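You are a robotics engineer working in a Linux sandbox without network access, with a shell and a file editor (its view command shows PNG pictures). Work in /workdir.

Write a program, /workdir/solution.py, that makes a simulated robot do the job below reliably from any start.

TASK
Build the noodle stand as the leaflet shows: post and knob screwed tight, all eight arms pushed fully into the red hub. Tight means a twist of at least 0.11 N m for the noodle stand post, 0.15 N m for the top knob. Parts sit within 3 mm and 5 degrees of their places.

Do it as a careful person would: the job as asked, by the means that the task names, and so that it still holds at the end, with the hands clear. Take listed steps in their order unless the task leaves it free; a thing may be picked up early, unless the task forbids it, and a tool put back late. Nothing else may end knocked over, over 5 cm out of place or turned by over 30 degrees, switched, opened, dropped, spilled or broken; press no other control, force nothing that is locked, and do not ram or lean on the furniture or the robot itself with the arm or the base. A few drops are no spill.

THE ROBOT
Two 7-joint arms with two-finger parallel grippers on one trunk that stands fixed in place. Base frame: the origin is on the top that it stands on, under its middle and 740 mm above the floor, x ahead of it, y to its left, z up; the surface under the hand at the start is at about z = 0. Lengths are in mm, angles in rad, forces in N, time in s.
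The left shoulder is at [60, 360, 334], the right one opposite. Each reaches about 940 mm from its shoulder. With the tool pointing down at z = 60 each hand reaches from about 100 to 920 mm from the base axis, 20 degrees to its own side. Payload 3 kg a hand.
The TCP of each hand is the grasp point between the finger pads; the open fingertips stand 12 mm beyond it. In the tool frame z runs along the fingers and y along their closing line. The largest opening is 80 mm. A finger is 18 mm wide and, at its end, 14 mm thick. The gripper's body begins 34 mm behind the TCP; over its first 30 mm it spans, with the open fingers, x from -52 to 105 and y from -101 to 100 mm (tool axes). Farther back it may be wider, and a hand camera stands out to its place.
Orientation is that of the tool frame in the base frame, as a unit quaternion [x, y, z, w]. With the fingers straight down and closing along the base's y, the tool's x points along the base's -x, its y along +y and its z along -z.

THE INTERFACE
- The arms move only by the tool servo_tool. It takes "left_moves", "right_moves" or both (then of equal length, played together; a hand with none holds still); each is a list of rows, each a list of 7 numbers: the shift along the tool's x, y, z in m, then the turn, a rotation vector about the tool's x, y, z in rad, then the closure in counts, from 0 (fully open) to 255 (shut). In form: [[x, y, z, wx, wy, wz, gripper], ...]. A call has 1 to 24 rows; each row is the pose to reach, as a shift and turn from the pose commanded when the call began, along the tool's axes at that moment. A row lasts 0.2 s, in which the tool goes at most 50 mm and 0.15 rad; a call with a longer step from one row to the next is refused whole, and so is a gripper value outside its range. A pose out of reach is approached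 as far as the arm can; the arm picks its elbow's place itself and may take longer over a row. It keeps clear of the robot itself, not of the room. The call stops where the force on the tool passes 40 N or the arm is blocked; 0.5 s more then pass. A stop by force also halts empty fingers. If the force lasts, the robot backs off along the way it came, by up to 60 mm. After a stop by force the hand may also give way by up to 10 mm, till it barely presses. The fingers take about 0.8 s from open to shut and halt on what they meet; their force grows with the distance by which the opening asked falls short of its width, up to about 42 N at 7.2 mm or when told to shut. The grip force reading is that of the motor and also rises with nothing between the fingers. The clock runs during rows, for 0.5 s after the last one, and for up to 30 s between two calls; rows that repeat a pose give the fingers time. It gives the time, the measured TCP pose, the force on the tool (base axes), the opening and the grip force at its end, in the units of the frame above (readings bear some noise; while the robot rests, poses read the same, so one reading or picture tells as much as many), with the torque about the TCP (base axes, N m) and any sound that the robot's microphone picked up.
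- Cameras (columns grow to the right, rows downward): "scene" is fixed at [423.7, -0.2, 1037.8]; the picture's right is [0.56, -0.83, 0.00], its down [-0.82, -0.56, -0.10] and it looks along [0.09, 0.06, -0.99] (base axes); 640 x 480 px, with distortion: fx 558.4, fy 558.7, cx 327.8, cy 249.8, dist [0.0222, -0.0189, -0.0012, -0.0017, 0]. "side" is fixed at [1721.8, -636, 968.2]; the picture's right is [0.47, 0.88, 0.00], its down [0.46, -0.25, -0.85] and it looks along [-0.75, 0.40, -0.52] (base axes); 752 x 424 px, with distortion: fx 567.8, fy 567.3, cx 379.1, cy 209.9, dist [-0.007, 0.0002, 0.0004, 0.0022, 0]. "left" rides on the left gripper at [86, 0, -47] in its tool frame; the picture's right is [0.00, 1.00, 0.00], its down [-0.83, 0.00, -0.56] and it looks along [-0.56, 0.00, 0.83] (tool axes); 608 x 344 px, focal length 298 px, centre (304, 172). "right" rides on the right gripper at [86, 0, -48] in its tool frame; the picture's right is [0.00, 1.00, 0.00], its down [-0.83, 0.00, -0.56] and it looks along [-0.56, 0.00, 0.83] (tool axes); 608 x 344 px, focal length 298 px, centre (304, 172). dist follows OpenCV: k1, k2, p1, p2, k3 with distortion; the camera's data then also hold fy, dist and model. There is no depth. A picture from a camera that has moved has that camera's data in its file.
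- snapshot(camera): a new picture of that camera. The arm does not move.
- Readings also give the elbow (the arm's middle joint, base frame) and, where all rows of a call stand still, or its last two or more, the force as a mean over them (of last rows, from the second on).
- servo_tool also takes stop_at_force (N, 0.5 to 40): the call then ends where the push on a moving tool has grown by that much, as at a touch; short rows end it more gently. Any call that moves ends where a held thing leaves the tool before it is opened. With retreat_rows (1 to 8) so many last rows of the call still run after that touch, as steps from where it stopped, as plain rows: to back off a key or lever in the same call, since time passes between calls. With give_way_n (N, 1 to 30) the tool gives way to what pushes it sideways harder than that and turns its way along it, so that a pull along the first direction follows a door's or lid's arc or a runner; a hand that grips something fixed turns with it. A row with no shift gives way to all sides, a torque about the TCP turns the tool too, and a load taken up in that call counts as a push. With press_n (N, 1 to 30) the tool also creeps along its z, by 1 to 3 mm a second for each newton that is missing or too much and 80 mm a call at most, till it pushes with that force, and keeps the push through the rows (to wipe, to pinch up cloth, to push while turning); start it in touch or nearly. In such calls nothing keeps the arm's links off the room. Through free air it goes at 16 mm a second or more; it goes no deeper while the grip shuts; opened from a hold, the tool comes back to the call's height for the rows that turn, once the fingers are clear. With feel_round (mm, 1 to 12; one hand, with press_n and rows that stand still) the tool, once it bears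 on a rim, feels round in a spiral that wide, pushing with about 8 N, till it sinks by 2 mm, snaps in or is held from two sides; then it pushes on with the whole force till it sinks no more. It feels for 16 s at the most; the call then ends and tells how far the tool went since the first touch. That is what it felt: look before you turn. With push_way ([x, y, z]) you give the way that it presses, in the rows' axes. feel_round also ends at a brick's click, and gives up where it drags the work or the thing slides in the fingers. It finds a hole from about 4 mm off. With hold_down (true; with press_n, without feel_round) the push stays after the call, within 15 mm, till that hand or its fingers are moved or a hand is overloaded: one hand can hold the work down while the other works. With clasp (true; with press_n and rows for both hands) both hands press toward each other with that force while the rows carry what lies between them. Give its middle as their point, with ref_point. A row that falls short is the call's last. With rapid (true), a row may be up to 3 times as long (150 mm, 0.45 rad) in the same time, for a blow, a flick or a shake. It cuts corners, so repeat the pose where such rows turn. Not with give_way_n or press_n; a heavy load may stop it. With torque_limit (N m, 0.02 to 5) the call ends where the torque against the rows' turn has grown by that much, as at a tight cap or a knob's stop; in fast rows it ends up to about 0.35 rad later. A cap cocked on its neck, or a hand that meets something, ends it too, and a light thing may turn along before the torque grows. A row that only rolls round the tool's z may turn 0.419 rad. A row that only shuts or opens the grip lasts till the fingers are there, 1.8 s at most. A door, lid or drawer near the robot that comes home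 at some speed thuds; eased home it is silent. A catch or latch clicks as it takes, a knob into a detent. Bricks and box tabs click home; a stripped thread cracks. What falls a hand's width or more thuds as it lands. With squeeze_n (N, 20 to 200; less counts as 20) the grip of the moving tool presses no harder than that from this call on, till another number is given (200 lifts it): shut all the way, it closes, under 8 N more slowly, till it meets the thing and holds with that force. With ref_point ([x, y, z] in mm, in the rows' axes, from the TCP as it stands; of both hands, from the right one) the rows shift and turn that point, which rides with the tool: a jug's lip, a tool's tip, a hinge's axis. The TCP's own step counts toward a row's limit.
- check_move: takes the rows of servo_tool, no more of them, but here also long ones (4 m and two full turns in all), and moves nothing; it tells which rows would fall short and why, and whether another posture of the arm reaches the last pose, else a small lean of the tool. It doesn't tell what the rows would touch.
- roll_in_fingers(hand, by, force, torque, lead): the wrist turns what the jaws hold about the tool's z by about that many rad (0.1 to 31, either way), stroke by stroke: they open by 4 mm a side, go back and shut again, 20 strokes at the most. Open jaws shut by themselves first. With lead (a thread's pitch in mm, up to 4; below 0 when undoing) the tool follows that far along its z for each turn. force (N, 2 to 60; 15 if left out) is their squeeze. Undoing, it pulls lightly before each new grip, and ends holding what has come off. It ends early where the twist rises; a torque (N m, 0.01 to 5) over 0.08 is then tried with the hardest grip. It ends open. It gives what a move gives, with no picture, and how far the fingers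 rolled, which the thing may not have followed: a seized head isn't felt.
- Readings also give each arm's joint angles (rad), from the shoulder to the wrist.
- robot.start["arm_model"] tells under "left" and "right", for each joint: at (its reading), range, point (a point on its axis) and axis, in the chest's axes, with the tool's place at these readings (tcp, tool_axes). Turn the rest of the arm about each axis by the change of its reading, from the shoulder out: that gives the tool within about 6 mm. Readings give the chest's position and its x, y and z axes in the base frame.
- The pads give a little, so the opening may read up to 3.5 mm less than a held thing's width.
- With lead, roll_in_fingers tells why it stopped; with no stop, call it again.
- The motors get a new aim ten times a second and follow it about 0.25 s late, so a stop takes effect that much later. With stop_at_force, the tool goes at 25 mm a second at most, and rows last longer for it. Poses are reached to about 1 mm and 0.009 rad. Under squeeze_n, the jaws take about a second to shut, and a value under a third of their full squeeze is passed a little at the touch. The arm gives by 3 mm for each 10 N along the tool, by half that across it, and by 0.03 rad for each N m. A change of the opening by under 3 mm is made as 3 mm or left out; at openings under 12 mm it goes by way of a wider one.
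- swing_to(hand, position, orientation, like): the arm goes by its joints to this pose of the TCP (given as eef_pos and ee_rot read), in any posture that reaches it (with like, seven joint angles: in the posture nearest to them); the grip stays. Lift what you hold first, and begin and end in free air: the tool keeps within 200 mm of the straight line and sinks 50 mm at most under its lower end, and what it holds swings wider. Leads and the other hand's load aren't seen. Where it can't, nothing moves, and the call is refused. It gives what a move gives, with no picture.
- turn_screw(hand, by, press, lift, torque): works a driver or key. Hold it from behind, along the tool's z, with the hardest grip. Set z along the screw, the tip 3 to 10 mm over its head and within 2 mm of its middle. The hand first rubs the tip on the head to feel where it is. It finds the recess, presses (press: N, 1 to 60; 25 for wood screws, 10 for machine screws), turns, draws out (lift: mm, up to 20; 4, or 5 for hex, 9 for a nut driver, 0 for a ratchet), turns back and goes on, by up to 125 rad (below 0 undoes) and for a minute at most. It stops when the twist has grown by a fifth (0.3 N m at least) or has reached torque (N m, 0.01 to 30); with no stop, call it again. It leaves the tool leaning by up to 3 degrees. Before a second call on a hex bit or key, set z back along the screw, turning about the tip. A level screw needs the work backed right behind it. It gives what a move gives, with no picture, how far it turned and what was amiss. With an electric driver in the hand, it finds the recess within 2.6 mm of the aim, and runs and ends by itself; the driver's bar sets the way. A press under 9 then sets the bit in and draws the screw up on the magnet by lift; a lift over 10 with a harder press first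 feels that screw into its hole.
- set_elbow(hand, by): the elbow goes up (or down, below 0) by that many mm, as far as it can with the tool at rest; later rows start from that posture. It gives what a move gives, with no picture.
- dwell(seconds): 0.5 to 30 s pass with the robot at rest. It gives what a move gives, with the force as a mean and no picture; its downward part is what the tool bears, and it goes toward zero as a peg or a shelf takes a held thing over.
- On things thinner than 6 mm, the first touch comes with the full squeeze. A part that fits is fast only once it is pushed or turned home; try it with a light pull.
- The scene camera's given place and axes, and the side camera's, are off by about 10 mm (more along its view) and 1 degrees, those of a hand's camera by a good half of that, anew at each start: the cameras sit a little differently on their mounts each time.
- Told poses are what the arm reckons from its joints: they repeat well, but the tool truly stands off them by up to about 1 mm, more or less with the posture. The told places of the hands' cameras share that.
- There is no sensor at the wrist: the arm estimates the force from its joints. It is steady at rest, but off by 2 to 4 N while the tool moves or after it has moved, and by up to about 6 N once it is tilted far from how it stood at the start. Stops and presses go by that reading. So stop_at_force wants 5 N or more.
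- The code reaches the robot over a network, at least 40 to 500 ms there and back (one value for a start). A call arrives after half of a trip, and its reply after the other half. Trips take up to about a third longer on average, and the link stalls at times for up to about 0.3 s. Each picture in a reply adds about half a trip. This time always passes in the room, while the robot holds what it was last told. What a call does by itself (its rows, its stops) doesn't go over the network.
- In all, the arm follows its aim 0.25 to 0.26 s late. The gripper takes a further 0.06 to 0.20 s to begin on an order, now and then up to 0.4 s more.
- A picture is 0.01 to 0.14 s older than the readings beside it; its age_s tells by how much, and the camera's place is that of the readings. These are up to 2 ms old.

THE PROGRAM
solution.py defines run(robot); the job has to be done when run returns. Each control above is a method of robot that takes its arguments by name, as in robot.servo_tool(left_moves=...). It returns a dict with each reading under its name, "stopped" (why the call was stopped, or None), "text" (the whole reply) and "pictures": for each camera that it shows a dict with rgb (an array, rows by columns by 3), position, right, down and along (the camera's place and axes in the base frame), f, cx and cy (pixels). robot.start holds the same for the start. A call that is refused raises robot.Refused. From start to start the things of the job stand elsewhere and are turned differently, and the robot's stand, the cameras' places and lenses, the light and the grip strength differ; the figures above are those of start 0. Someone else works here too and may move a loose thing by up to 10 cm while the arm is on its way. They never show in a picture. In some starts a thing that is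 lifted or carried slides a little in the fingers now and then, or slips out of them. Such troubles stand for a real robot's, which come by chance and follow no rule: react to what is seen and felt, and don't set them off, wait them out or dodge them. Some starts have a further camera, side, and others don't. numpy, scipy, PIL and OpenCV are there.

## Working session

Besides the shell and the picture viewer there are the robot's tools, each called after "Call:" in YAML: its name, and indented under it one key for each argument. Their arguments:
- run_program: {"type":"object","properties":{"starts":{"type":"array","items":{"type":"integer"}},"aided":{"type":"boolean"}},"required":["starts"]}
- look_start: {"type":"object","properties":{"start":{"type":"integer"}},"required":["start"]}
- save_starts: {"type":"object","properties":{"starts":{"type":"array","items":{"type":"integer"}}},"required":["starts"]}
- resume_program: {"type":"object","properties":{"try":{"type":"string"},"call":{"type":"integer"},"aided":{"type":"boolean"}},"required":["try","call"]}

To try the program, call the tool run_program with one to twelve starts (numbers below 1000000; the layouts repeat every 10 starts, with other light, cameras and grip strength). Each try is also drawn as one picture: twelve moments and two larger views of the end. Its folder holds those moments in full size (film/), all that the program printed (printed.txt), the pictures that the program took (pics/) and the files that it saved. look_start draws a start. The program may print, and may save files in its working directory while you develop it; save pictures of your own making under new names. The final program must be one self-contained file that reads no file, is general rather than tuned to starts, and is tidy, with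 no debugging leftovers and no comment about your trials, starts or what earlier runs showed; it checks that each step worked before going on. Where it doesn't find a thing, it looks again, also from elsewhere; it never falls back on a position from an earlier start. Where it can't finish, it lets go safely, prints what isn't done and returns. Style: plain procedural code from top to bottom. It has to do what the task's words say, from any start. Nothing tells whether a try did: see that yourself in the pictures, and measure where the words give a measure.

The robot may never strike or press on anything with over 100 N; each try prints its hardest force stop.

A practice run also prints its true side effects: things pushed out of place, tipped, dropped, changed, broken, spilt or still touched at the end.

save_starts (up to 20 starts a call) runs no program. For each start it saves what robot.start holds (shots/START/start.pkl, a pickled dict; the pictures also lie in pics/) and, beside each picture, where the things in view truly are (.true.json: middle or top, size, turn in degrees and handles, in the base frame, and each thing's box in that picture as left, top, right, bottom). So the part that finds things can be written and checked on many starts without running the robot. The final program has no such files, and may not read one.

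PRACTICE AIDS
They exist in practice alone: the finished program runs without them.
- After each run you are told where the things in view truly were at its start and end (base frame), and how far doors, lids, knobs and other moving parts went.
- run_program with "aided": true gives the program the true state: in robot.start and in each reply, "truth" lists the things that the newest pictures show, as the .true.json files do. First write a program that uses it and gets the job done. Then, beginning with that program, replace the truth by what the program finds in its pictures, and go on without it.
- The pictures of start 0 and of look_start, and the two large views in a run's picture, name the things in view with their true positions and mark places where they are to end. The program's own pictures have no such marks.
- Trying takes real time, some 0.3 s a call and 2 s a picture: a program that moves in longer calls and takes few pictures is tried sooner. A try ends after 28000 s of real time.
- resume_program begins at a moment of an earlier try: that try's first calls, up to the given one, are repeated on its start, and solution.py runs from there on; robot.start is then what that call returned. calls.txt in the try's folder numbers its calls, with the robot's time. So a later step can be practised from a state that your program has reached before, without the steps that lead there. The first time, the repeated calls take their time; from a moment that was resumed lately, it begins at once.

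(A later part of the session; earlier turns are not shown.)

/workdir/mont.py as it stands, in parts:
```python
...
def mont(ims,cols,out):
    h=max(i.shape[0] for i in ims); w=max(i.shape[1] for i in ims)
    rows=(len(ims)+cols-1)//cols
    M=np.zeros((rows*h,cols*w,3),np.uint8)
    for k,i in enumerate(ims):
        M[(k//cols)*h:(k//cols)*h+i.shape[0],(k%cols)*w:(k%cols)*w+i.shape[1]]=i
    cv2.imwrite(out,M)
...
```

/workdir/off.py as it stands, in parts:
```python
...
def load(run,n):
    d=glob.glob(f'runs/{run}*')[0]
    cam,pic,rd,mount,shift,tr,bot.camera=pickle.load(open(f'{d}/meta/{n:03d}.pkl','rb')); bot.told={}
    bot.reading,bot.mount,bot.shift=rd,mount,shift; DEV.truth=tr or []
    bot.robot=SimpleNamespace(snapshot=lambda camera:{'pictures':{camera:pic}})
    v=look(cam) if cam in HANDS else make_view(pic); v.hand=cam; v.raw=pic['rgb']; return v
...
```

Call:
run_program:
  starts: [20080,21081,22082,23083,24084,25085,26086,27087,28088,29089]

```text
start 20080: the program ran to its end; ended at 1395 s after 889 calls; force stops 0; side effects: none; picture: runs/075_start20080/film.png
truly, at the start (base frame, mm): noodle stand foot middle [434.0, -7.0, 20.0], turned 112.0 degrees; arm hub middle [242.0, 79.0, 22.0], turned 135.0 degrees; drying arm middle [695.0, -112.0, 23.0], turned 48.0 degrees; drying arm middle [666.0, -143.0, 23.0], turned 48.0 degrees; drying arm middle [638.0, -174.0, 23.0], turned 48.0 degrees; drying arm middle [610.0, -205.0, 23.0], turned 48.0 degrees; drying arm middle [332.0, 263.0, 23.0], turned -135.0 degrees; drying arm middle [302.0, 233.0, 23.0], turned -135.0 degrees; drying arm middle [273.0, 204.0, 23.0], turned -135.0 degrees; drying arm middle [243.0, 174.0, 23.0], turned -135.0 degrees; noodle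 stand post middle [575.0, -256.0, 30.0], turned 48.0 degrees; top knob middle [166.0, 183.0, 28.0], turned -173.0 degrees; left noodle board middle [626.0, -193.0, 13.0], turned 138.0 degrees; noodle stand leaflet middle [234.0, -226.0, 133.0], turned 123.0 degrees; small yellow t-shirt middle [528.0, -574.0, 38.0], its own corners (two of the hem, then the upper outer ends) [[519.0, -566.0, 27.0], [523.0, -589.0, 5.0], [585.0, -548.0, 5.0], [499.0, -661.0, 7.0]], the middle of its top edge [566.0, -622.0, 5.0], 18% lying open; right noodle board middle [254.0, 191.0, 11.0], turned 135.0 degrees
truly, at the end (base frame, mm): noodle stand foot middle [434.0, -7.0, 20.0], turned 69.0 degrees; arm hub middle [434.0, -7.0, 199.0], turned -179.0 degrees; drying arm middle [502.0, -74.0, 196.0], turned 35.0 degrees; drying arm middle [367.0, -75.0, 196.0], turned -55.0 degrees; drying arm middle [500.0, 61.0, 196.0], turned 125.0 degrees; drying arm middle [366.0, 60.0, 196.0], turned -145.0 degrees; drying arm middle [529.0, -5.0, 196.0], turned -79.0 degrees; drying arm middle [436.0, -102.0, 196.0], turned -168.0 degrees; drying arm middle [338.0, -9.0, 196.0], turned 102.0 degrees; drying arm middle [431.0, 89.0, 196.0], turned 12.0 degrees; noodle stand post middle [434.0, -7.0, 126.0], turned -179.0 degrees; top knob middle [434.0, -7.0, 231.0], turned -134.0 degrees; small yellow t-shirt middle [528.0, -574.0, 38.0], its own corners (two of the hem, then the upper outer ends) [[519.0, -566.0, 27.0], [523.0, -589.0, 5.0], [585.0, -548.0, 5.0], [499.0, -661.0, 7.0]], the middle of its top edge [566.0, -622.0, 5.0], 18% lying open; ironing basket middle [536.0, -577.0, 23.0], turned -135.0 degrees
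the stand is built

start 21081: the program ran to its end; ended at 1348 s after 964 calls; force stops 0; side effects: none; picture: runs/075_start21081/film.png
truly, at the start (base frame, mm): noodle stand foot middle [466.0, 20.0, 20.0], turned -125.0 degrees; arm hub middle [204.0, 63.0, 22.0], turned -148.0 degrees; drying arm middle [694.0, -102.0, 23.0], turned 48.0 degrees; drying arm middle [666.0, -133.0, 23.0], turned 48.0 degrees; drying arm middle [638.0, -164.0, 23.0], turned 48.0 degrees; drying arm middle [610.0, -196.0, 23.0], turned 48.0 degrees; drying arm middle [328.0, 256.0, 23.0], turned -136.0 degrees; drying arm middle [298.0, 227.0, 23.0], turned -136.0 degrees; drying arm middle [268.0, 198.0, 23.0], turned -136.0 degrees; drying arm middle [238.0, 168.0, 23.0], turned -136.0 degrees; noodle stand post middle [576.0, -247.0, 30.0], turned 48.0 degrees; top knob middle [117.0, 148.0, 28.0], turned -59.0 degrees; noodle stand leaflet middle [343.0, -260.0, 133.0], turned 134.0 degrees; left noodle board middle [626.0, -183.0, 13.0], turned 138.0 degrees; right noodle board middle [250.0, 185.0, 11.0], turned 134.0 degrees
truly, at the end (base frame, mm): noodle stand foot middle [466.0, 22.0, 20.0], turned -78.0 degrees; arm hub middle [467.0, 22.0, 199.0], turned 5.0 degrees; drying arm middle [394.0, 84.0, 196.0], turned -141.0 degrees; drying arm middle [405.0, -50.0, 196.0], turned -51.0 degrees; drying arm middle [528.0, 95.0, 196.0], turned 129.0 degrees; drying arm middle [540.0, -39.0, 196.0], turned 39.0 degrees; drying arm middle [372.0, 14.0, 196.0], turned 106.0 degrees; drying arm middle [562.0, 31.0, 196.0], turned -74.0 degrees; drying arm middle [475.0, -73.0, 196.0], turned -164.0 degrees; drying arm middle [459.0, 117.0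, 196.0], turned 15.0 degrees; noodle stand post middle [466.0, 22.0, 126.0], turned -84.0 degrees; top knob middle [466.0, 22.0, 231.0], turned 95.0 degrees; small yellow t-shirt middle [528.0, -575.0, 38.0], its own corners (two of the hem, then the upper outer ends) [[519.0, -567.0, 27.0], [522.0, -589.0, 5.0], [585.0, -548.0, 5.0], [499.0, -661.0, 7.0]], the middle of its top edge [566.0, -623.0, 5.0], 18% lying open; ironing basket middle [535.0, -578.0, 23.0], turned -135.0 degrees; noodle stand leaflet middle [343.0, -260.0, 133.0], turned 134.0 degrees
setback: the arm does not go into the hole
the stand is built

start 22082: the program ran to its end; ended at 1431 s after 798 calls; force stops 0; side effects: none; picture: runs/075_start22082/film.png
truly, at the start (base frame, mm): noodle stand foot middle [572.0, -128.0, 20.0], turned 12.0 degrees; arm hub middle [404.0, 126.0, 22.0], turned 178.0 degrees; drying arm middle [627.0, -393.0, 23.0], turned -1.0 degrees; drying arm middle [585.0, -392.0, 23.0], turned -1.0 degrees; drying arm middle [543.0, -391.0, 23.0], turned -1.0 degrees; drying arm middle [501.0, -390.0, 23.0], turned -1.0 degrees; drying arm middle [619.0, 148.0, 23.0], turned -180.0 degrees; drying arm middle [577.0, 148.0, 23.0], turned -180.0 degrees; drying arm middle [535.0, 148.0, 23.0], turned -180.0 degrees; drying arm middle [493.0, 148.0, 23.0], turned -180.0 degrees; noodle stand post middle [440.0, -398.0, 30.0], turned -1.0 degrees; top knob middle [418.0, 270.0, 28.0], turned -94.0 degrees; left noodle board middle [521.0, -394.0, 13.0], turned 89.0 degrees; right noodle board middle [513.0, 152.0, 11.0], turned 90.0 degrees; noodle stand leaflet middle [218.0, -46.0, 133.0], turned 94.0 degrees
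truly, at the end (base frame, mm): noodle stand foot middle [573.0, -127.0, 20.0], turned -32.0 degrees; arm hub middle [573.0, -128.0, 199.0], turned -128.0 degrees; drying arm middle [584.0, -222.0, 196.0], turned -4.0 degrees; drying arm middle [478.0, -140.0, 196.0], turned -93.0 degrees; drying arm middle [561.0, -33.0, 196.0], turned 177.0 degrees; drying arm middle [668.0, -116.0, 196.0], turned 86.0 degrees; drying arm middle [648.0, -186.0, 196.0], turned 63.0 degrees; drying arm middle [497.0, -70.0, 196.0], turned -116.0 degrees; drying arm middle [515.0, -204.0, 196.0], turned -26.0 degrees; drying arm middle [631.0, -52.0, 196.0], turned 153.0 degrees; noodle stand post middle [573.0, -127.0, 126.0], turned -177.0 degrees; top knob middle [573.0, -127.0, 231.0], turned 81.0 degrees; left noodle board middle [525.0, -395.0, 13.0], turned 89.0 degrees; small yellow t-shirt middle [167.0, -579.0, 38.0], its own corners (two of the hem, then the upper outer ends) [[167.0, -568.0, 27.0], [153.0, -586.0, 5.0], [226.0, -602.0, 5.0], [85.0, -620.0, 7.0]], the middle of its top edge [160.0, -641.0, 5.0], 18% lying open; ironing basket middle [170.0, -587.0, 23.0], turned -180.0 degrees
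setback: the arm does not go into the hole
the stand is built

start 23083: the program ran to its end; ended at 1327 s after 784 calls; force stops 0; side effects: none; picture: runs/075_start23083/film.png
truly, at the start (base frame, mm): noodle stand foot middle [475.0, -120.0, 20.0], turned 82.0 degrees; arm hub middle [427.0, 85.0, 22.0], turned 90.0 degrees; drying arm middle [609.0, -372.0, 23.0], turned 2.0 degrees; drying arm middle [567.0, -374.0, 23.0], turned 2.0 degrees; drying arm middle [525.0, -375.0, 23.0], turned 2.0 degrees; drying arm middle [483.0, -376.0, 23.0], turned 2.0 degrees; drying arm middle [621.0, 151.0, 23.0], turned 180.0 degrees; drying arm middle [579.0, 151.0, 23.0], turned 180.0 degrees; drying arm middle [537.0, 151.0, 23.0], turned 180.0 degrees; drying arm middle [495.0, 151.0, 23.0], turned 180.0 degrees; noodle stand post middle [422.0, -387.0, 30.0], turned 2.0 degrees; top knob middle [409.0, 176.0, 28.0], turned 72.0 degrees; left noodle board middle [503.0, -380.0, 13.0], turned 92.0 degrees; right noodle board middle [515.0, 155.0, 11.0], turned 90.0 degrees; noodle stand leaflet middle [186.0, -11.0, 133.0], turned 84.0 degrees
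truly, at the end (base frame, mm): noodle stand foot middle [475.0, -123.0, 20.0], turned -8.0 degrees; arm hub middle [476.0, -123.0, 199.0], turned 121.0 degrees; drying arm middle [568.0, -147.0, 196.0], turned 65.0 degrees; drying arm middle [452.0, -216.0, 196.0], turned -25.0 degrees; drying arm middle [383.0, -100.0, 196.0], turned -115.0 degrees; drying arm middle [499.0, -31.0, 196.0], turned 155.0 degrees; drying arm middle [558.0, -75.0, 196.0], turned 131.0 degrees; drying arm middle [525.0, -205.0, 196.0], turned 42.0 degrees; drying arm middle [394.0, -173.0, 196.0], turned -48.0 degrees; drying arm middle [426.0, -42.0, 196.0], turned -138.0 degrees; noodle stand post middle [475.0, -123.0, 126.0], turned 131.0 degrees; top knob middle [475.0, -123.0, 231.0], turned -145.0 degrees; left noodle board middle [503.0, -380.0, 13.0], turned 92.0 degrees; small yellow t-shirt middle [167.0, -579.0, 38.0], its own corners (two of the hem, then the upper outer ends) [[167.0, -568.0, 27.0], [153.0, -586.0, 5.0], [226.0, -602.0, 5.0], [85.0, -620.0, 7.0]], the middle of its top edge [160.0, -641.0, 5.0], 18% lying open; ironing basket middle [170.0, -587.0, 23.0], turned -180.0 degrees
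setback: the knob is no longer where it was
the stand is built

start 24084: the program ran to its end; ended at 1480 s after 777 calls; force stops 0; side effects: none; picture: runs/075_start24084/film.png
truly, at the start (base frame, mm): noodle stand foot middle [488.0, -119.0, 20.0], turned -86.0 degrees; arm hub middle [397.0, 48.0, 22.0], turned -140.0 degrees; drying arm middle [618.0, -361.0, 23.0], turned 5.0 degrees; drying arm middle [576.0, -364.0, 23.0], turned 5.0 degrees; drying arm middle [534.0, -367.0, 23.0], turned 5.0 degrees; drying arm middle [492.0, -371.0, 23.0], turned 5.0 degrees; drying arm middle [621.0, 151.0, 23.0], turned 180.0 degrees; drying arm middle [579.0, 151.0, 23.0], turned 180.0 degrees; drying arm middle [537.0, 151.0, 23.0], turned 180.0 degrees; drying arm middle [495.0, 151.0, 23.0], turned 180.0 degrees; noodle stand post middle [432.0, -385.0, 30.0], turned 5.0 degrees; top knob middle [321.0, 201.0, 19.0], turned 171.0 degrees; right noodle board middle [515.0, 155.0, 11.0], turned 90.0 degrees; left noodle board middle [512.0, -373.0, 13.0], turned 95.0 degrees; noodle stand leaflet middle [226.0, -29.0, 133.0], turned 92.0 degrees
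truly, at the end (base frame, mm): noodle stand foot middle [489.0, -121.0, 20.0], turned -152.0 degrees; arm hub middle [489.0, -121.0, 199.0], turned -105.0 degrees; drying arm middle [581.0, -146.0, 196.0], turned 64.0 degrees; drying arm middle [464.0, -213.0, 196.0], turned -26.0 degrees; drying arm middle [396.0, -96.0, 196.0], turned -116.0 degrees; drying arm middle [513.0, -29.0, 196.0], turned 154.0 degrees; drying arm middle [571.0, -74.0, 196.0], turned 130.0 degrees; drying arm middle [536.0, -204.0, 196.0], turned 40.0 degrees; drying arm middle [406.0, -168.0, 196.0], turned -50.0 degrees; drying arm middle [441.0, -39.0, 196.0], turned -139.0 degrees; noodle stand post middle [489.0, -121.0, 126.0], turned 155.0 degrees; top knob middle [489.0, -121.0, 231.0], turned 21.0 degrees; left noodle board middle [514.0, -373.0, 13.0], turned 95.0 degrees; small yellow t-shirt middle [167.0, -579.0, 38.0], its own corners (two of the hem, then the upper outer ends) [[167.0, -568.0, 27.0], [153.0, -586.0, 5.0], [226.0, -602.0, 5.0], [85.0, -620.0, 7.0]], the middle of its top edge [160.0, -641.0, 5.0], 18% lying open; ironing basket middle [170.0, -587.0, 23.0], turned -180.0 degrees
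the stand is built

start 25085: the program ran to its end; ended at 1166 s after 787 calls; force stops 0; side effects: none; picture: runs/075_start25085/film.png
truly, at the start (base frame, mm): noodle stand foot middle [508.0, -111.0, 20.0], turned 106.0 degrees; arm hub middle [346.0, 123.0, 22.0], turned 93.0 degrees; drying arm middle [571.0, -371.0, 23.0], turned 0.0 degrees; drying arm middle [529.0, -371.0, 23.0], turned 0.0 degrees; drying arm middle [487.0, -371.0, 23.0], turned 0.0 degrees; drying arm middle [445.0, -371.0, 23.0], turned 0.0 degrees; drying arm middle [571.0, 151.0, 23.0], turned 180.0 degrees; drying arm middle [529.0, 151.0, 23.0], turned 180.0 degrees; drying arm middle [487.0, 151.0, 23.0], turned 180.0 degrees; drying arm middle [445.0, 151.0, 23.0], turned 180.0 degrees; noodle stand post middle [384.0, -380.0, 30.0], turned 0.0 degrees; top knob middle [389.0, 232.0, 28.0], turned -155.0 degrees; right noodle board middle [465.0, 155.0, 11.0], turned 90.0 degrees; left noodle board middle [465.0, -375.0, 13.0], turned 90.0 degrees; noodle stand leaflet middle [174.0, -30.0, 133.0], turned 86.0 degrees
truly, at the end (base frame, mm): noodle stand foot middle [509.0, -113.0, 20.0], turned 46.0 degrees; arm hub middle [510.0, -113.0, 199.0], turned 124.0 degrees; drying arm middle [603.0, -132.0, 196.0], turned 68.0 degrees; drying arm middle [529.0, -20.0, 196.0], turned 157.0 degrees; drying arm middle [416.0, -94.0, 196.0], turned -112.0 degrees; drying arm middle [491.0, -207.0, 196.0], turned -22.0 degrees; drying arm middle [563.0, -192.0, 196.0], turned 44.0 degrees; drying arm middle [457.0, -34.0, 196.0], turned -136.0 degrees; drying arm middle [430.0, -166.0, 196.0], turned -46.0 degrees; drying arm middle [589.0, -60.0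, 196.0], turned 135.0 degrees; noodle stand post middle [509.0, -113.0, 126.0], turned 163.0 degrees; top knob middle [509.0, -113.0, 231.0], turned -5.0 degrees; left noodle board middle [465.0, -375.0, 13.0], turned 90.0 degrees; small yellow t-shirt middle [117.0, -580.0, 38.0], its own corners (two of the hem, then the upper outer ends) [[116.0, -568.0, 27.0], [103.0, -586.0, 5.0], [176.0, -602.0, 5.0], [35.0, -620.0, 7.0]], the middle of its top edge [110.0, -641.0, 5.0], 18% lying open; ironing basket middle [120.0, -587.0, 23.0], turned 180.0 degrees
setback: the arm does not go into the hole
the stand is built

start 26086: the program ran to its end; ended at 1028 s after 761 calls; force stops 0; side effects: none; picture: runs/075_start26086/film.png
truly, at the start (base frame, mm): noodle stand foot middle [501.0, -105.0, 20.0], turned -107.0 degrees; arm hub middle [437.0, 129.0, 22.0], turned -88.0 degrees; drying arm middle [620.0, -393.0, 23.0], turned -4.0 degrees; drying arm middle [578.0, -390.0, 23.0], turned -4.0 degrees; drying arm middle [536.0, -387.0, 23.0], turned -4.0 degrees; drying arm middle [494.0, -384.0, 23.0], turned -4.0 degrees; drying arm middle [621.0, 151.0, 23.0], turned -180.0 degrees; drying arm middle [579.0, 151.0, 23.0], turned -180.0 degrees; drying arm middle [537.0, 151.0, 23.0], turned -180.0 degrees; drying arm middle [495.0, 151.0, 23.0], turned -180.0 degrees; noodle stand post middle [433.0, -389.0, 30.0], turned -4.0 degrees; top knob middle [449.0, 223.0, 28.0], turned 4.0 degrees; right noodle board middle [515.0, 155.0, 11.0], turned 90.0 degrees; left noodle board middle [514.0, -389.0, 13.0], turned 86.0 degrees; noodle stand leaflet middle [210.0, -11.0, 133.0], turned 87.0 degrees
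truly, at the end (base frame, mm): noodle stand foot middle [499.0, -105.0, 20.0], turned -169.0 degrees; arm hub middle [500.0, -105.0, 199.0], turned -61.0 degrees; drying arm middle [592.0, -131.0, 196.0], turned -95.0 degrees; drying arm middle [473.0, -197.0, 196.0], turned 174.0 degrees; drying arm middle [408.0, -79.0, 196.0], turned 85.0 degrees; drying arm middle [525.0, -13.0, 196.0], turned 154.0 degrees; drying arm middle [582.0, -58.0, 196.0], turned 130.0 degrees; drying arm middle [546.0, -189.0, 196.0], turned 40.0 degrees; drying arm middle [417.0, -152.0, 196.0], turned -50.0 degrees; drying arm middle [453.0, -22.0, 196.0], turned -140.0 degrees; noodle stand post middle [499.0, -105.0, 126.0], turned 161.0 degrees; top knob middle [499.0, -105.0, 231.0], turned 155.0 degrees; left noodle board middle [507.0, -389.0, 13.0], turned 86.0 degrees; small yellow t-shirt middle [167.0, -579.0, 38.0], its own corners (two of the hem, then the upper outer ends) [[167.0, -568.0, 27.0], [153.0, -586.0, 5.0], [226.0, -602.0, 5.0], [85.0, -620.0, 7.0]], the middle of its top edge [160.0, -641.0, 5.0], 18% lying open; ironing basket middle [170.0, -587.0, 23.0], turned -180.0 degrees
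the stand is built

start 27087: the program ran to its end; ended at 1185 s after 766 calls; force stops 0; side effects: none; picture: runs/075_start27087/film.png
truly, at the start (base frame, mm): noodle stand foot middle [523.0, -104.0, 20.0], turned -173.0 degrees; arm hub middle [390.0, 76.0, 22.0], turned -111.0 degrees; drying arm middle [626.0, -380.0, 23.0], turned -3.0 degrees; drying arm middle [584.0, -378.0, 23.0], turned -3.0 degrees; drying arm middle [542.0, -376.0, 23.0], turned -3.0 degrees; drying arm middle [500.0, -375.0, 23.0], turned -3.0 degrees; drying arm middle [618.0, 152.0, 23.0], turned 179.0 degrees; drying arm middle [576.0, 153.0, 23.0], turned 179.0 degrees; drying arm middle [534.0, 154.0, 23.0], turned 179.0 degrees; drying arm middle [492.0, 155.0, 23.0], turned 179.0 degrees; noodle stand post middle [439.0, -381.0, 30.0], turned -3.0 degrees; top knob middle [430.0, 238.0, 28.0], turned 9.0 degrees; left noodle board middle [520.0, -380.0, 13.0], turned 87.0 degrees; right noodle board middle [513.0, 158.0, 11.0], turned 89.0 degrees
truly, at the end (base frame, mm): noodle stand foot middle [523.0, -105.0, 20.0], turned 176.0 degrees; arm hub middle [523.0, -104.0, 199.0], turned -7.0 degrees; drying arm middle [618.0, -117.0, 196.0], turned 72.0 degrees; drying arm middle [510.0, -199.0, 196.0], turned -19.0 degrees; drying arm middle [429.0, -91.0, 196.0], turned -108.0 degrees; drying arm middle [536.0, -10.0, 196.0], turned 161.0 degrees; drying arm middle [598.0, -46.0, 196.0], turned 138.0 degrees; drying arm middle [448.0, -163.0, 196.0], turned -42.0 degrees; drying arm middle [465.0, -29.0, 196.0], turned -132.0 degrees; drying arm middle [582.0, -179.0, 196.0], turned 48.0 degrees; noodle stand post middle [523.0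, -105.0, 126.0], turned -145.0 degrees; top knob middle [523.0, -105.0, 231.0], turned -154.0 degrees; left noodle board middle [519.0, -380.0, 13.0], turned 87.0 degrees; small yellow t-shirt middle [167.0, -579.0, 38.0], its own corners (two of the hem, then the upper outer ends) [[167.0, -568.0, 27.0], [153.0, -586.0, 5.0], [226.0, -602.0, 5.0], [85.0, -620.0, 7.0]], the middle of its top edge [160.0, -641.0, 5.0], 18% lying open; ironing basket middle [170.0, -587.0, 23.0], turned -180.0 degrees
the stand is built

start 28088: the program ran to its end; ended at 1054 s after 770 calls; force stops 0; side effects: none; picture: runs/075_start28088/film.png
truly, at the start (base frame, mm): noodle stand foot middle [572.0, -128.0, 20.0], turned 1.0 degrees; arm hub middle [430.0, -10.0, 22.0], turned -52.0 degrees; drying arm middle [625.0, -430.0, 23.0], turned -2.0 degrees; drying arm middle [583.0, -428.0, 23.0], turned -2.0 degrees; drying arm middle [541.0, -427.0, 23.0], turned -2.0 degrees; drying arm middle [499.0, -425.0, 23.0], turned -2.0 degrees; drying arm middle [621.0, 101.0, 23.0], turned 180.0 degrees; drying arm middle [579.0, 101.0, 23.0], turned 180.0 degrees; drying arm middle [537.0, 101.0, 23.0], turned 180.0 degrees; drying arm middle [495.0, 101.0, 23.0], turned 180.0 degrees; noodle stand post middle [438.0, -432.0, 30.0], turned -2.0 degrees; top knob middle [674.0, 152.0, 19.0], turned -26.0 degrees; left noodle board middle [519.0, -430.0, 13.0], turned 88.0 degrees; right noodle board middle [515.0, 105.0, 11.0], turned 90.0 degrees; noodle stand leaflet middle [183.0, -57.0, 133.0], turned 89.0 degrees
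truly, at the end (base frame, mm): noodle stand foot middle [571.0, -126.0, 20.0], turned -40.0 degrees; arm hub middle [571.0, -127.0, 199.0], turned 11.0 degrees; drying arm middle [665.0, -109.0, 196.0], turned 90.0 degrees; drying arm middle [477.0, -145.0, 196.0], turned -90.0 degrees; drying arm middle [553.0, -33.0, 196.0], turned 180.0 degrees; drying arm middle [588.0, -220.0, 196.0], turned 0.0 degrees; drying arm middle [650.0, -180.0, 196.0], turned 66.0 degrees; drying arm middle [492.0, -73.0, 196.0], turned -114.0 degrees; drying arm middle [517.0, -205.0, 196.0], turned -23.0 degrees; drying arm middle [624.0, -48.0, 196.0], turned 156.0 degrees; noodle stand post middle [571.0, -126.0, 126.0], turned -174.0 degrees; top knob middle [571.0, -126.0, 231.0], turned 147.0 degrees; left noodle board middle [518.0, -430.0, 13.0], turned 88.0 degrees; small yellow t-shirt middle [167.0, -630.0, 38.0], its own corners (two of the hem, then the upper outer ends) [[166.0, -618.0, 27.0], [153.0, -636.0, 5.0], [226.0, -652.0, 5.0], [85.0, -670.0, 7.0]], the middle of its top edge [160.0, -691.0, 5.0], 18% lying open; ironing basket middle [170.0, -637.0, 23.0], turned 180.0 degrees
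the stand is built

start 29089: the program ran to its end; ended at 1197 s after 774 calls; force stops 0; side effects: none; picture: runs/075_start29089/film.png
truly, at the start (base frame, mm): noodle stand foot middle [582.0, -100.0, 20.0], turned 108.0 degrees; arm hub middle [437.0, 113.0, 22.0], turned 75.0 degrees; drying arm middle [621.0, -371.0, 23.0], turned 0.0 degrees; drying arm middle [579.0, -371.0, 23.0], turned 0.0 degrees; drying arm middle [537.0, -371.0, 23.0], turned 0.0 degrees; drying arm middle [495.0, -371.0, 23.0], turned 0.0 degrees; drying arm middle [621.0, 151.0, 23.0], turned 180.0 degrees; drying arm middle [579.0, 151.0, 23.0], turned 180.0 degrees; drying arm middle [537.0, 151.0, 23.0], turned 180.0 degrees; drying arm middle [495.0, 151.0, 23.0], turned 180.0 degrees; noodle stand post middle [434.0, -380.0, 30.0], turned 0.0 degrees; top knob middle [455.0, 219.0, 28.0], turned 100.0 degrees; right noodle board middle [515.0, 155.0, 11.0], turned 90.0 degrees; left noodle board middle [515.0, -375.0, 13.0], turned 90.0 degrees; noodle stand leaflet middle [221.0, -41.0, 133.0], turned 103.0 degrees
truly, at the end (base frame, mm): noodle stand foot middle [582.0, -99.0, 20.0], turned 54.0 degrees; arm hub middle [581.0, -99.0, 199.0], turned 144.0 degrees; drying arm middle [487.0, -114.0, 196.0], turned -92.0 degrees; drying arm middle [566.0, -5.0, 196.0], turned 178.0 degrees; drying arm middle [595.0, -194.0, 196.0], turned -2.0 degrees; drying arm middle [675.0, -86.0, 196.0], turned 88.0 degrees; drying arm middle [525.0, -176.0, 196.0], turned -25.0 degrees; drying arm middle [504.0, -43.0, 196.0], turned -116.0 degrees; drying arm middle [658.0, -155.0, 196.0], turned 65.0 degrees; drying arm middle [637.0, -22.0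, 196.0], turned 155.0 degrees; noodle stand post middle [582.0, -99.0, 126.0], turned 173.0 degrees; top knob middle [582.0, -99.0, 231.0], turned -89.0 degrees; left noodle board middle [518.0, -375.0, 13.0], turned 90.0 degrees; small yellow t-shirt middle [167.0, -580.0, 38.0], its own corners (two of the hem, then the upper outer ends) [[166.0, -568.0, 27.0], [153.0, -586.0, 5.0], [226.0, -602.0, 5.0], [85.0, -620.0, 7.0]], the middle of its top edge [160.0, -641.0, 5.0], 18% lying open; ironing basket middle [170.0, -587.0, 23.0], turned 180.0 degrees
the stand is built
```

```bash
cd /workdir && ls runs/075_start20080 && ls runs/075_start20080/film && cat runs/075_start20080/printed.txt && head -c 600 runs/075_start20080/calls.txt; cat tw.sh; cat mont.py
```

```text
calls.txt
film
film.png
pics
printed.txt
solution.py
00_0s.png
01_50s.png
02_90s.png
03_129s.png
04_210s.png
05_326s.png
06_503s.png
07_656s.png
08_808s.png
09_945s.png
10_1166s.png
11_1395s.png
the stand is built
1 3.7 s swing_to
2 4.6 s servo_tool
3 8.6 s swing_to
4 8.8 s snapshot
5 12.7 s swing_to
6 14.1 s servo_tool
7 14.3 s snapshot
8 17.5 s servo_tool
9 17.7 s snapshot
10 21.3 s servo_tool
11 21.6 s snapshot
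12 24.4 s servo_tool
13 24.7 s snapshot
14 27.9 s servo_tool
15 28.2 s snapshot
16 30.2 s servo_tool
17 30.4 s snapshot
18 32.4 s servo_tool
19 35.1 s swing_to
20 37.8 s swing_to
21 39.5 s servo_tool
22 39.8 s snapshot
23 43.0 s servo_tool
24 43.2 s snapshot
25 46.7 s servo_tool
26 46.9 s snapshot
27 49.7 s servo_tool
28 49.9 s snapshot
29 53.2 s servo_tool
30 53.4 s snapshot
31 55.4 s servo_t#!/bin/bash
for r in /workdir/runs/$1*; do echo $(basename $r); echo -n " twist: "; grep -E " twist |started" $r/log.txt | awk '{if ($2=="started") printf "| "; else printf "%d ", $3*100} END {print ""}'; echo -n " droop: "; grep " droop " $r/log.txt | awk '{printf "%.0f ", $3}'; echo -n " sides: $(grep -c ' side <' $r/log.txt) REL: "; awk "/CHECKPOINT 4/{f=1} f" $r/log.txt | grep " REL " | awk '{k=$3"/"$4; if(!(k in s)) printf "%s ",k; s[k]=1; l=k} END {print "last " l}'; done
import sys,cv2,numpy as np
def mont(ims,cols,out):
    h=max(i.shape[0] for i in ims); w=max(i.shape[1] for i in ims)
    rows=(len(ims)+cols-1)//cols
    M=np.zeros((rows*h,cols*w,3),np.uint8)
    for k,i in enumerate(ims):
        M[(k//cols)*h:(k//cols)*h+i.shape[0],(k%cols)*w:(k%cols)*w+i.shape[1]]=i
    cv2.imwrite(out,M)
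if __name__=='__main__':
    out=sys.argv[1]; cols=int(sys.argv[2]); sc=float(sys.argv[3])
    ims=[]
    for f in sys.argv[4:]:
        i=cv2.resize(cv2.imread(f),None,fx=sc,fy=sc,interpolation=cv2.INTER_CUBIC if sc>1 else cv2.INTER_AREA)
        cv2.putText(i,f[-28:],(3,12),0,0.45,(0,255,255),1)
        ims.append(i)
    mont(ims,cols,out)
```

View /workdir/runs/075_start21081/film.png

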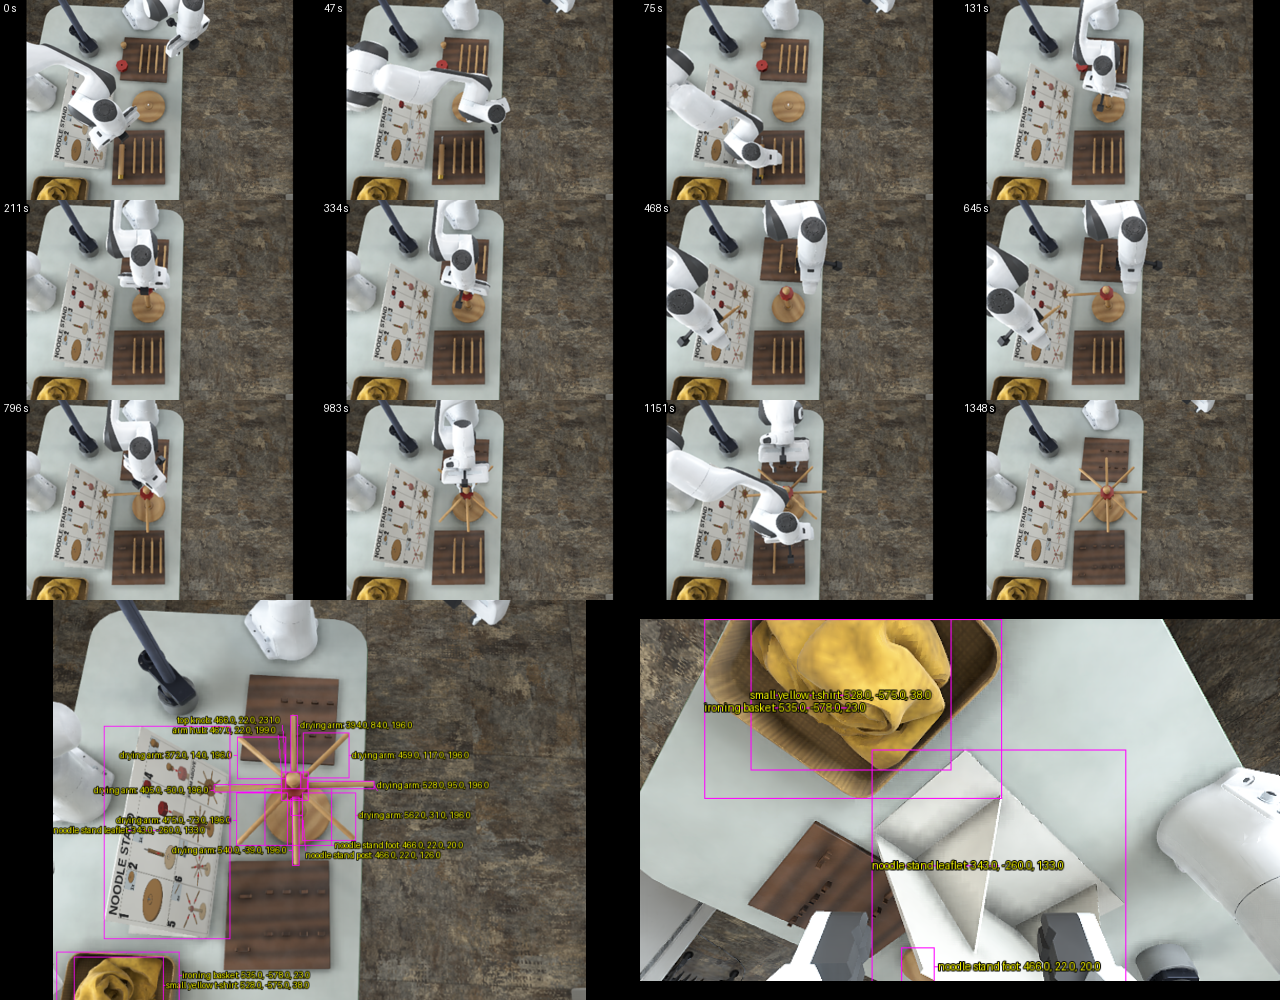

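```bash
cd /workdir && cat > m5.py <<'E'
import numpy as np
D={20080:((434,-7),[(502,-74),(367,-75),(500,61),(366,60),(529,-5),(436,-102),(338,-9),(431,89)]),
21081:((467,22),[(394,84),(405,-50),(528,95),(540,-39),(372,14),(562,31),(475,-73),(459,117)]),
22082:((573,-128),[(584,-222),(478,-140),(561,-33),(668,-116),(648,-186),(497,-70),(515,-204),(631,-52)]),
23083:((476,-123),[(568,-147),(452,-216),(383,-100),(499,-31),(558,-75),(525,-205),(394,-173),(426,-42)]),
24084:((489,-121),[(581,-146),(464,-213),(396,-96),(513,-29),(571,-74),(536,-204),(406,-168),(441,-39)]),
25085:((510,-113),[(603,-132),(529,-20),(416,-94),(491,-207),(563,-192),(457,-34),(430,-166),(589,-60)]),
26086:((500,-105),[(592,-131),(473,-197),(408,-79),(525,-13),(582,-58),(546,-189),(417,-152),(453,-22)]),
27087:((523,-104),[(618,-117),(510,-199),(429,-91),(536,-10),(598,-46),(448,-163),(465,-29),(582,-179)]),
28088:((571,-127),[(665,-109),(477,-145),(553,-33),(588,-220),(650,-180),(492,-73),(517,-205),(624,-48)]),
29089:((581,-99),[(487,-114),(566,-5),(595,-194),(675,-86),(525,-176),(504,-43),(658,-155),(637,-22)])}
for s,(h,a) in D.items():
    a=np.array(a,float)-h
    r=np.linalg.norm(a,axis=1); az=np.sort(np.degrees(np.arctan2(a[:,1],a[:,0])))
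    gaps=np.diff(np.append(az,az[0]+360))
    print(s,'radius %.1f..%.1f'%(r.min(),r.max()),'gaps %.1f..%.1f'%(gaps.min(),gaps.max()))
E
python3 m5.py; python3 mont.py v/end75.png 4 0.6 $(for d in runs/075_*; do ls $d/film/11_*; done); cmp solution.py runs/075_start29089/solution.py && echo same
```

```text
20080 radius 94.8..96.0 gaps 43.6..45.9
21081 radius 95.0..95.8 gaps 44.5..45.5
22082 radius 94.6..95.8 gaps 44.0..45.6
23083 radius 94.8..96.0 gaps 44.2..45.7
24084 radius 94.5..96.3 gaps 44.6..45.6
25085 radius 94.9..96.0 gaps 44.6..45.4
26086 radius 94.5..95.9 gaps 44.1..45.6
27087 radius 94.8..95.9 gaps 44.0..46.1
28088 radius 94.5..95.7 gaps 44.5..45.8
29089 radius 94.9..96.0 gaps 43.9..46.1
same
```

View /workdir/v/end75.png

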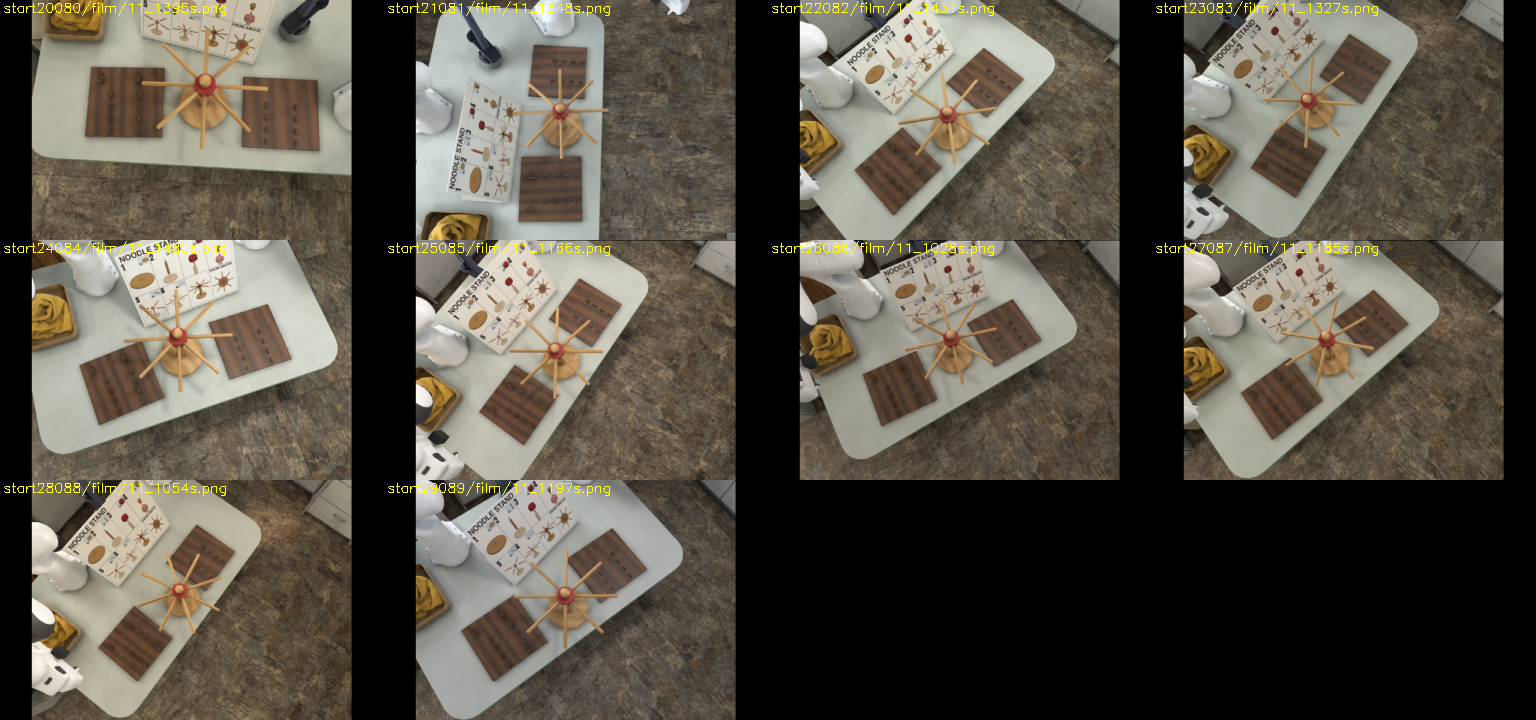

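```bash
cd /workdir && cp solution.py final_v3.py && ls runs/075_start23083/film runs/075_start24084/film && ls runs/075_start23083/pics | grep scene | head -20
python3 - <<'E'
import cv2,glob,numpy as np
ims=[]
for d in sorted(glob.glob('runs/075_*')):
    sc=sorted(glob.glob(d+'/pics/*scene.png'))
    fl=sorted(glob.glob(d+'/film/*.png'))
    a=cv2.imread(sc[1] if len(sc)>1 else sc[0],0); b=cv2.imread(fl[-1],0)
    a=cv2.imread(fl[0],0)
    ims.append(cv2.merge([a,a,b]))
from mont import mont
mont([cv2.resize(i,None,fx=.6,fy=.6,interpolation=cv2.INTER_AREA) for i in ims],4,'v/diff75.png')
E
python3 mont.py v/k83.png 3 0.75 $(ls runs/075_start23083/film/0[0-5]_*)
```

```text
runs/075_start23083/film:
00_0s.png
01_47s.png
02_86s.png
03_140s.png
04_225s.png
05_315s.png
06_485s.png
07_631s.png
08_779s.png
09_959s.png
10_1121s.png
11_1327s.png

runs/075_start24084/film:
00_0s.png
01_47s.png
02_90s.png
03_131s.png
04_213s.png
05_329s.png
06_518s.png
07_676s.png
08_832s.png
09_975s.png
10_1204s.png
11_1480s.png
000_scene.json
000_scene.png
005_scene.json
005_scene.png
044_scene.json
044_scene.png
219_scene.json
219_scene.png
```

View /workdir/v/diff75.png

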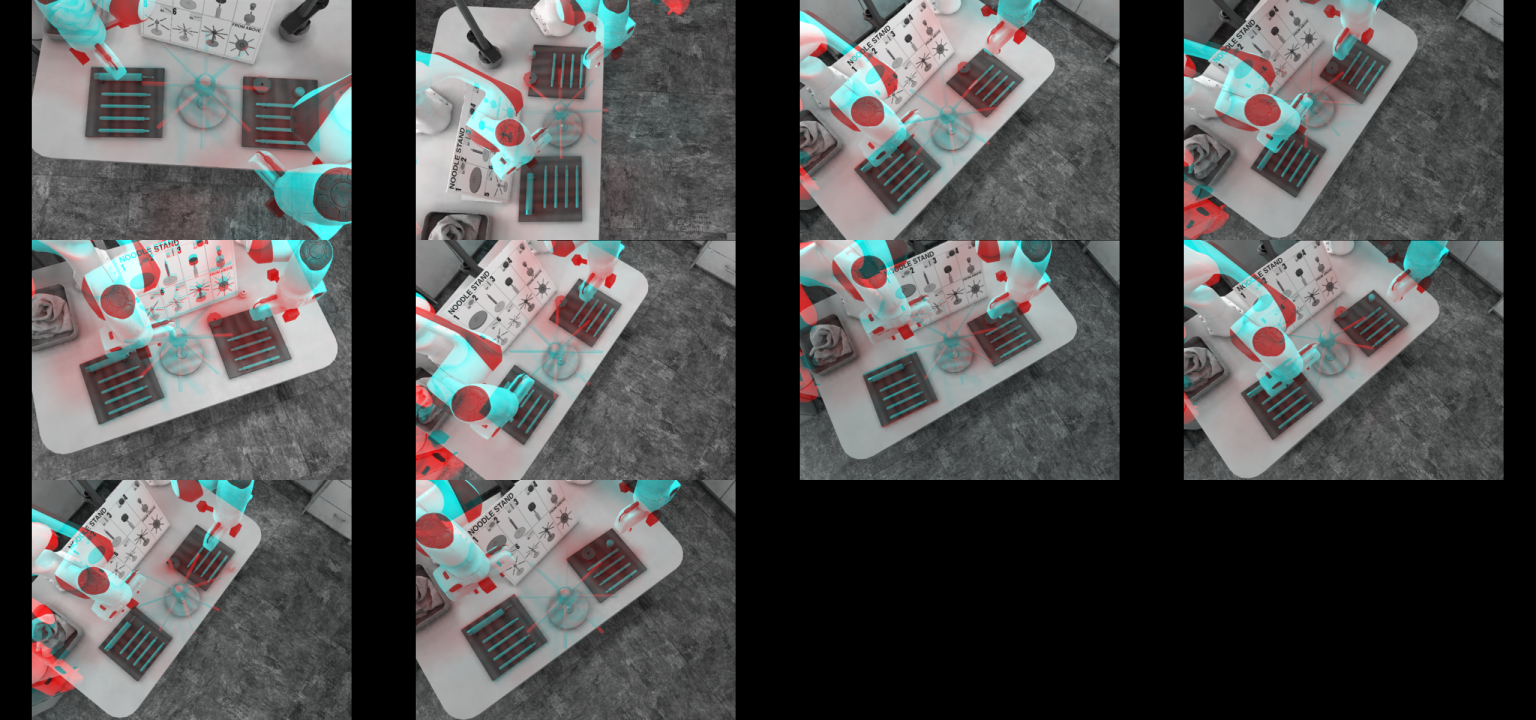

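View /workdir/v/k83.png

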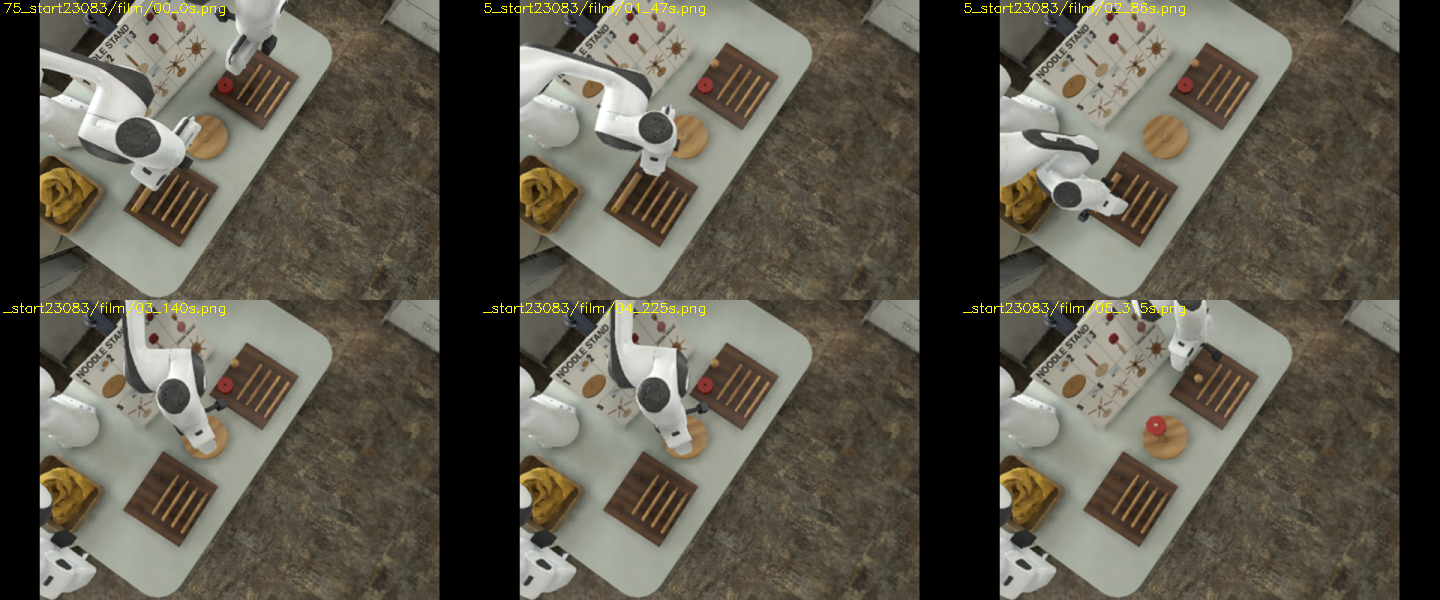

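```bash
cd /workdir && python3 - <<'E'
import cv2,glob,json,numpy as np
d='runs/075_start24084'
sc=sorted(glob.glob(d+'/pics/*scene.png'))
cam=json.load(open(sc[1].replace('.png','.json')))
print(sc, cam)
a=cv2.imread(d+'/film/02_90s.png',0); b=cv2.imread(d+'/film/11_1480s.png',0)
m=np.zeros_like(a); m[10:110,190:380]=255
p=cv2.goodFeaturesToTrack(a,80,0.05,5,mask=m)
q,st,er=cv2.calcOpticalFlowPyrLK(a,b,p,None,winSize=(21,21),maxLevel=3)
M,inl=cv2.estimateAffinePartial2D(p,q,ransacReprojThreshold=1.5)
s=np.linalg.norm((q-p)[inl[:,0]>0][:,0],axis=1)
f=cam.get('f',cam.get('fx')); depth=cam['position'][2]-133
print(inl.sum(),len(p),'px',s.min(),np.median(s),s.max(),'mm',np.median(s)*depth/f,s.max()*depth/f,'deg',np.degrees(np.arctan2(M[1,0],M[0,0])))
E
cmp solution.py final_v3.py && python3 -c "import solution; print('ok')"
```

```text
['runs/075_start24084/pics/000_scene.png', 'runs/075_start24084/pics/007_scene.png', 'runs/075_start24084/pics/047_scene.png'] {'position': [830.0, -164.8, 1063.2], 'right': [0.3248, 0.9458, 0.0], 'down': [0.9126, -0.3134, -0.2625], 'along': [-0.2483, 0.0853, -0.9649], 'f': 558.0, 'cx': 327.8, 'cy': 249.8, 'fy': 558.3, 'dist': [0.0222, -0.0189, -0.0012, -0.0017, 0], 'model': 'radial', 'age_s': 0.03}
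71 80 px 1.4122514 4.798317 7.458321 mm 7.9989147 12.433208 deg -1.728197611838003
ok
```

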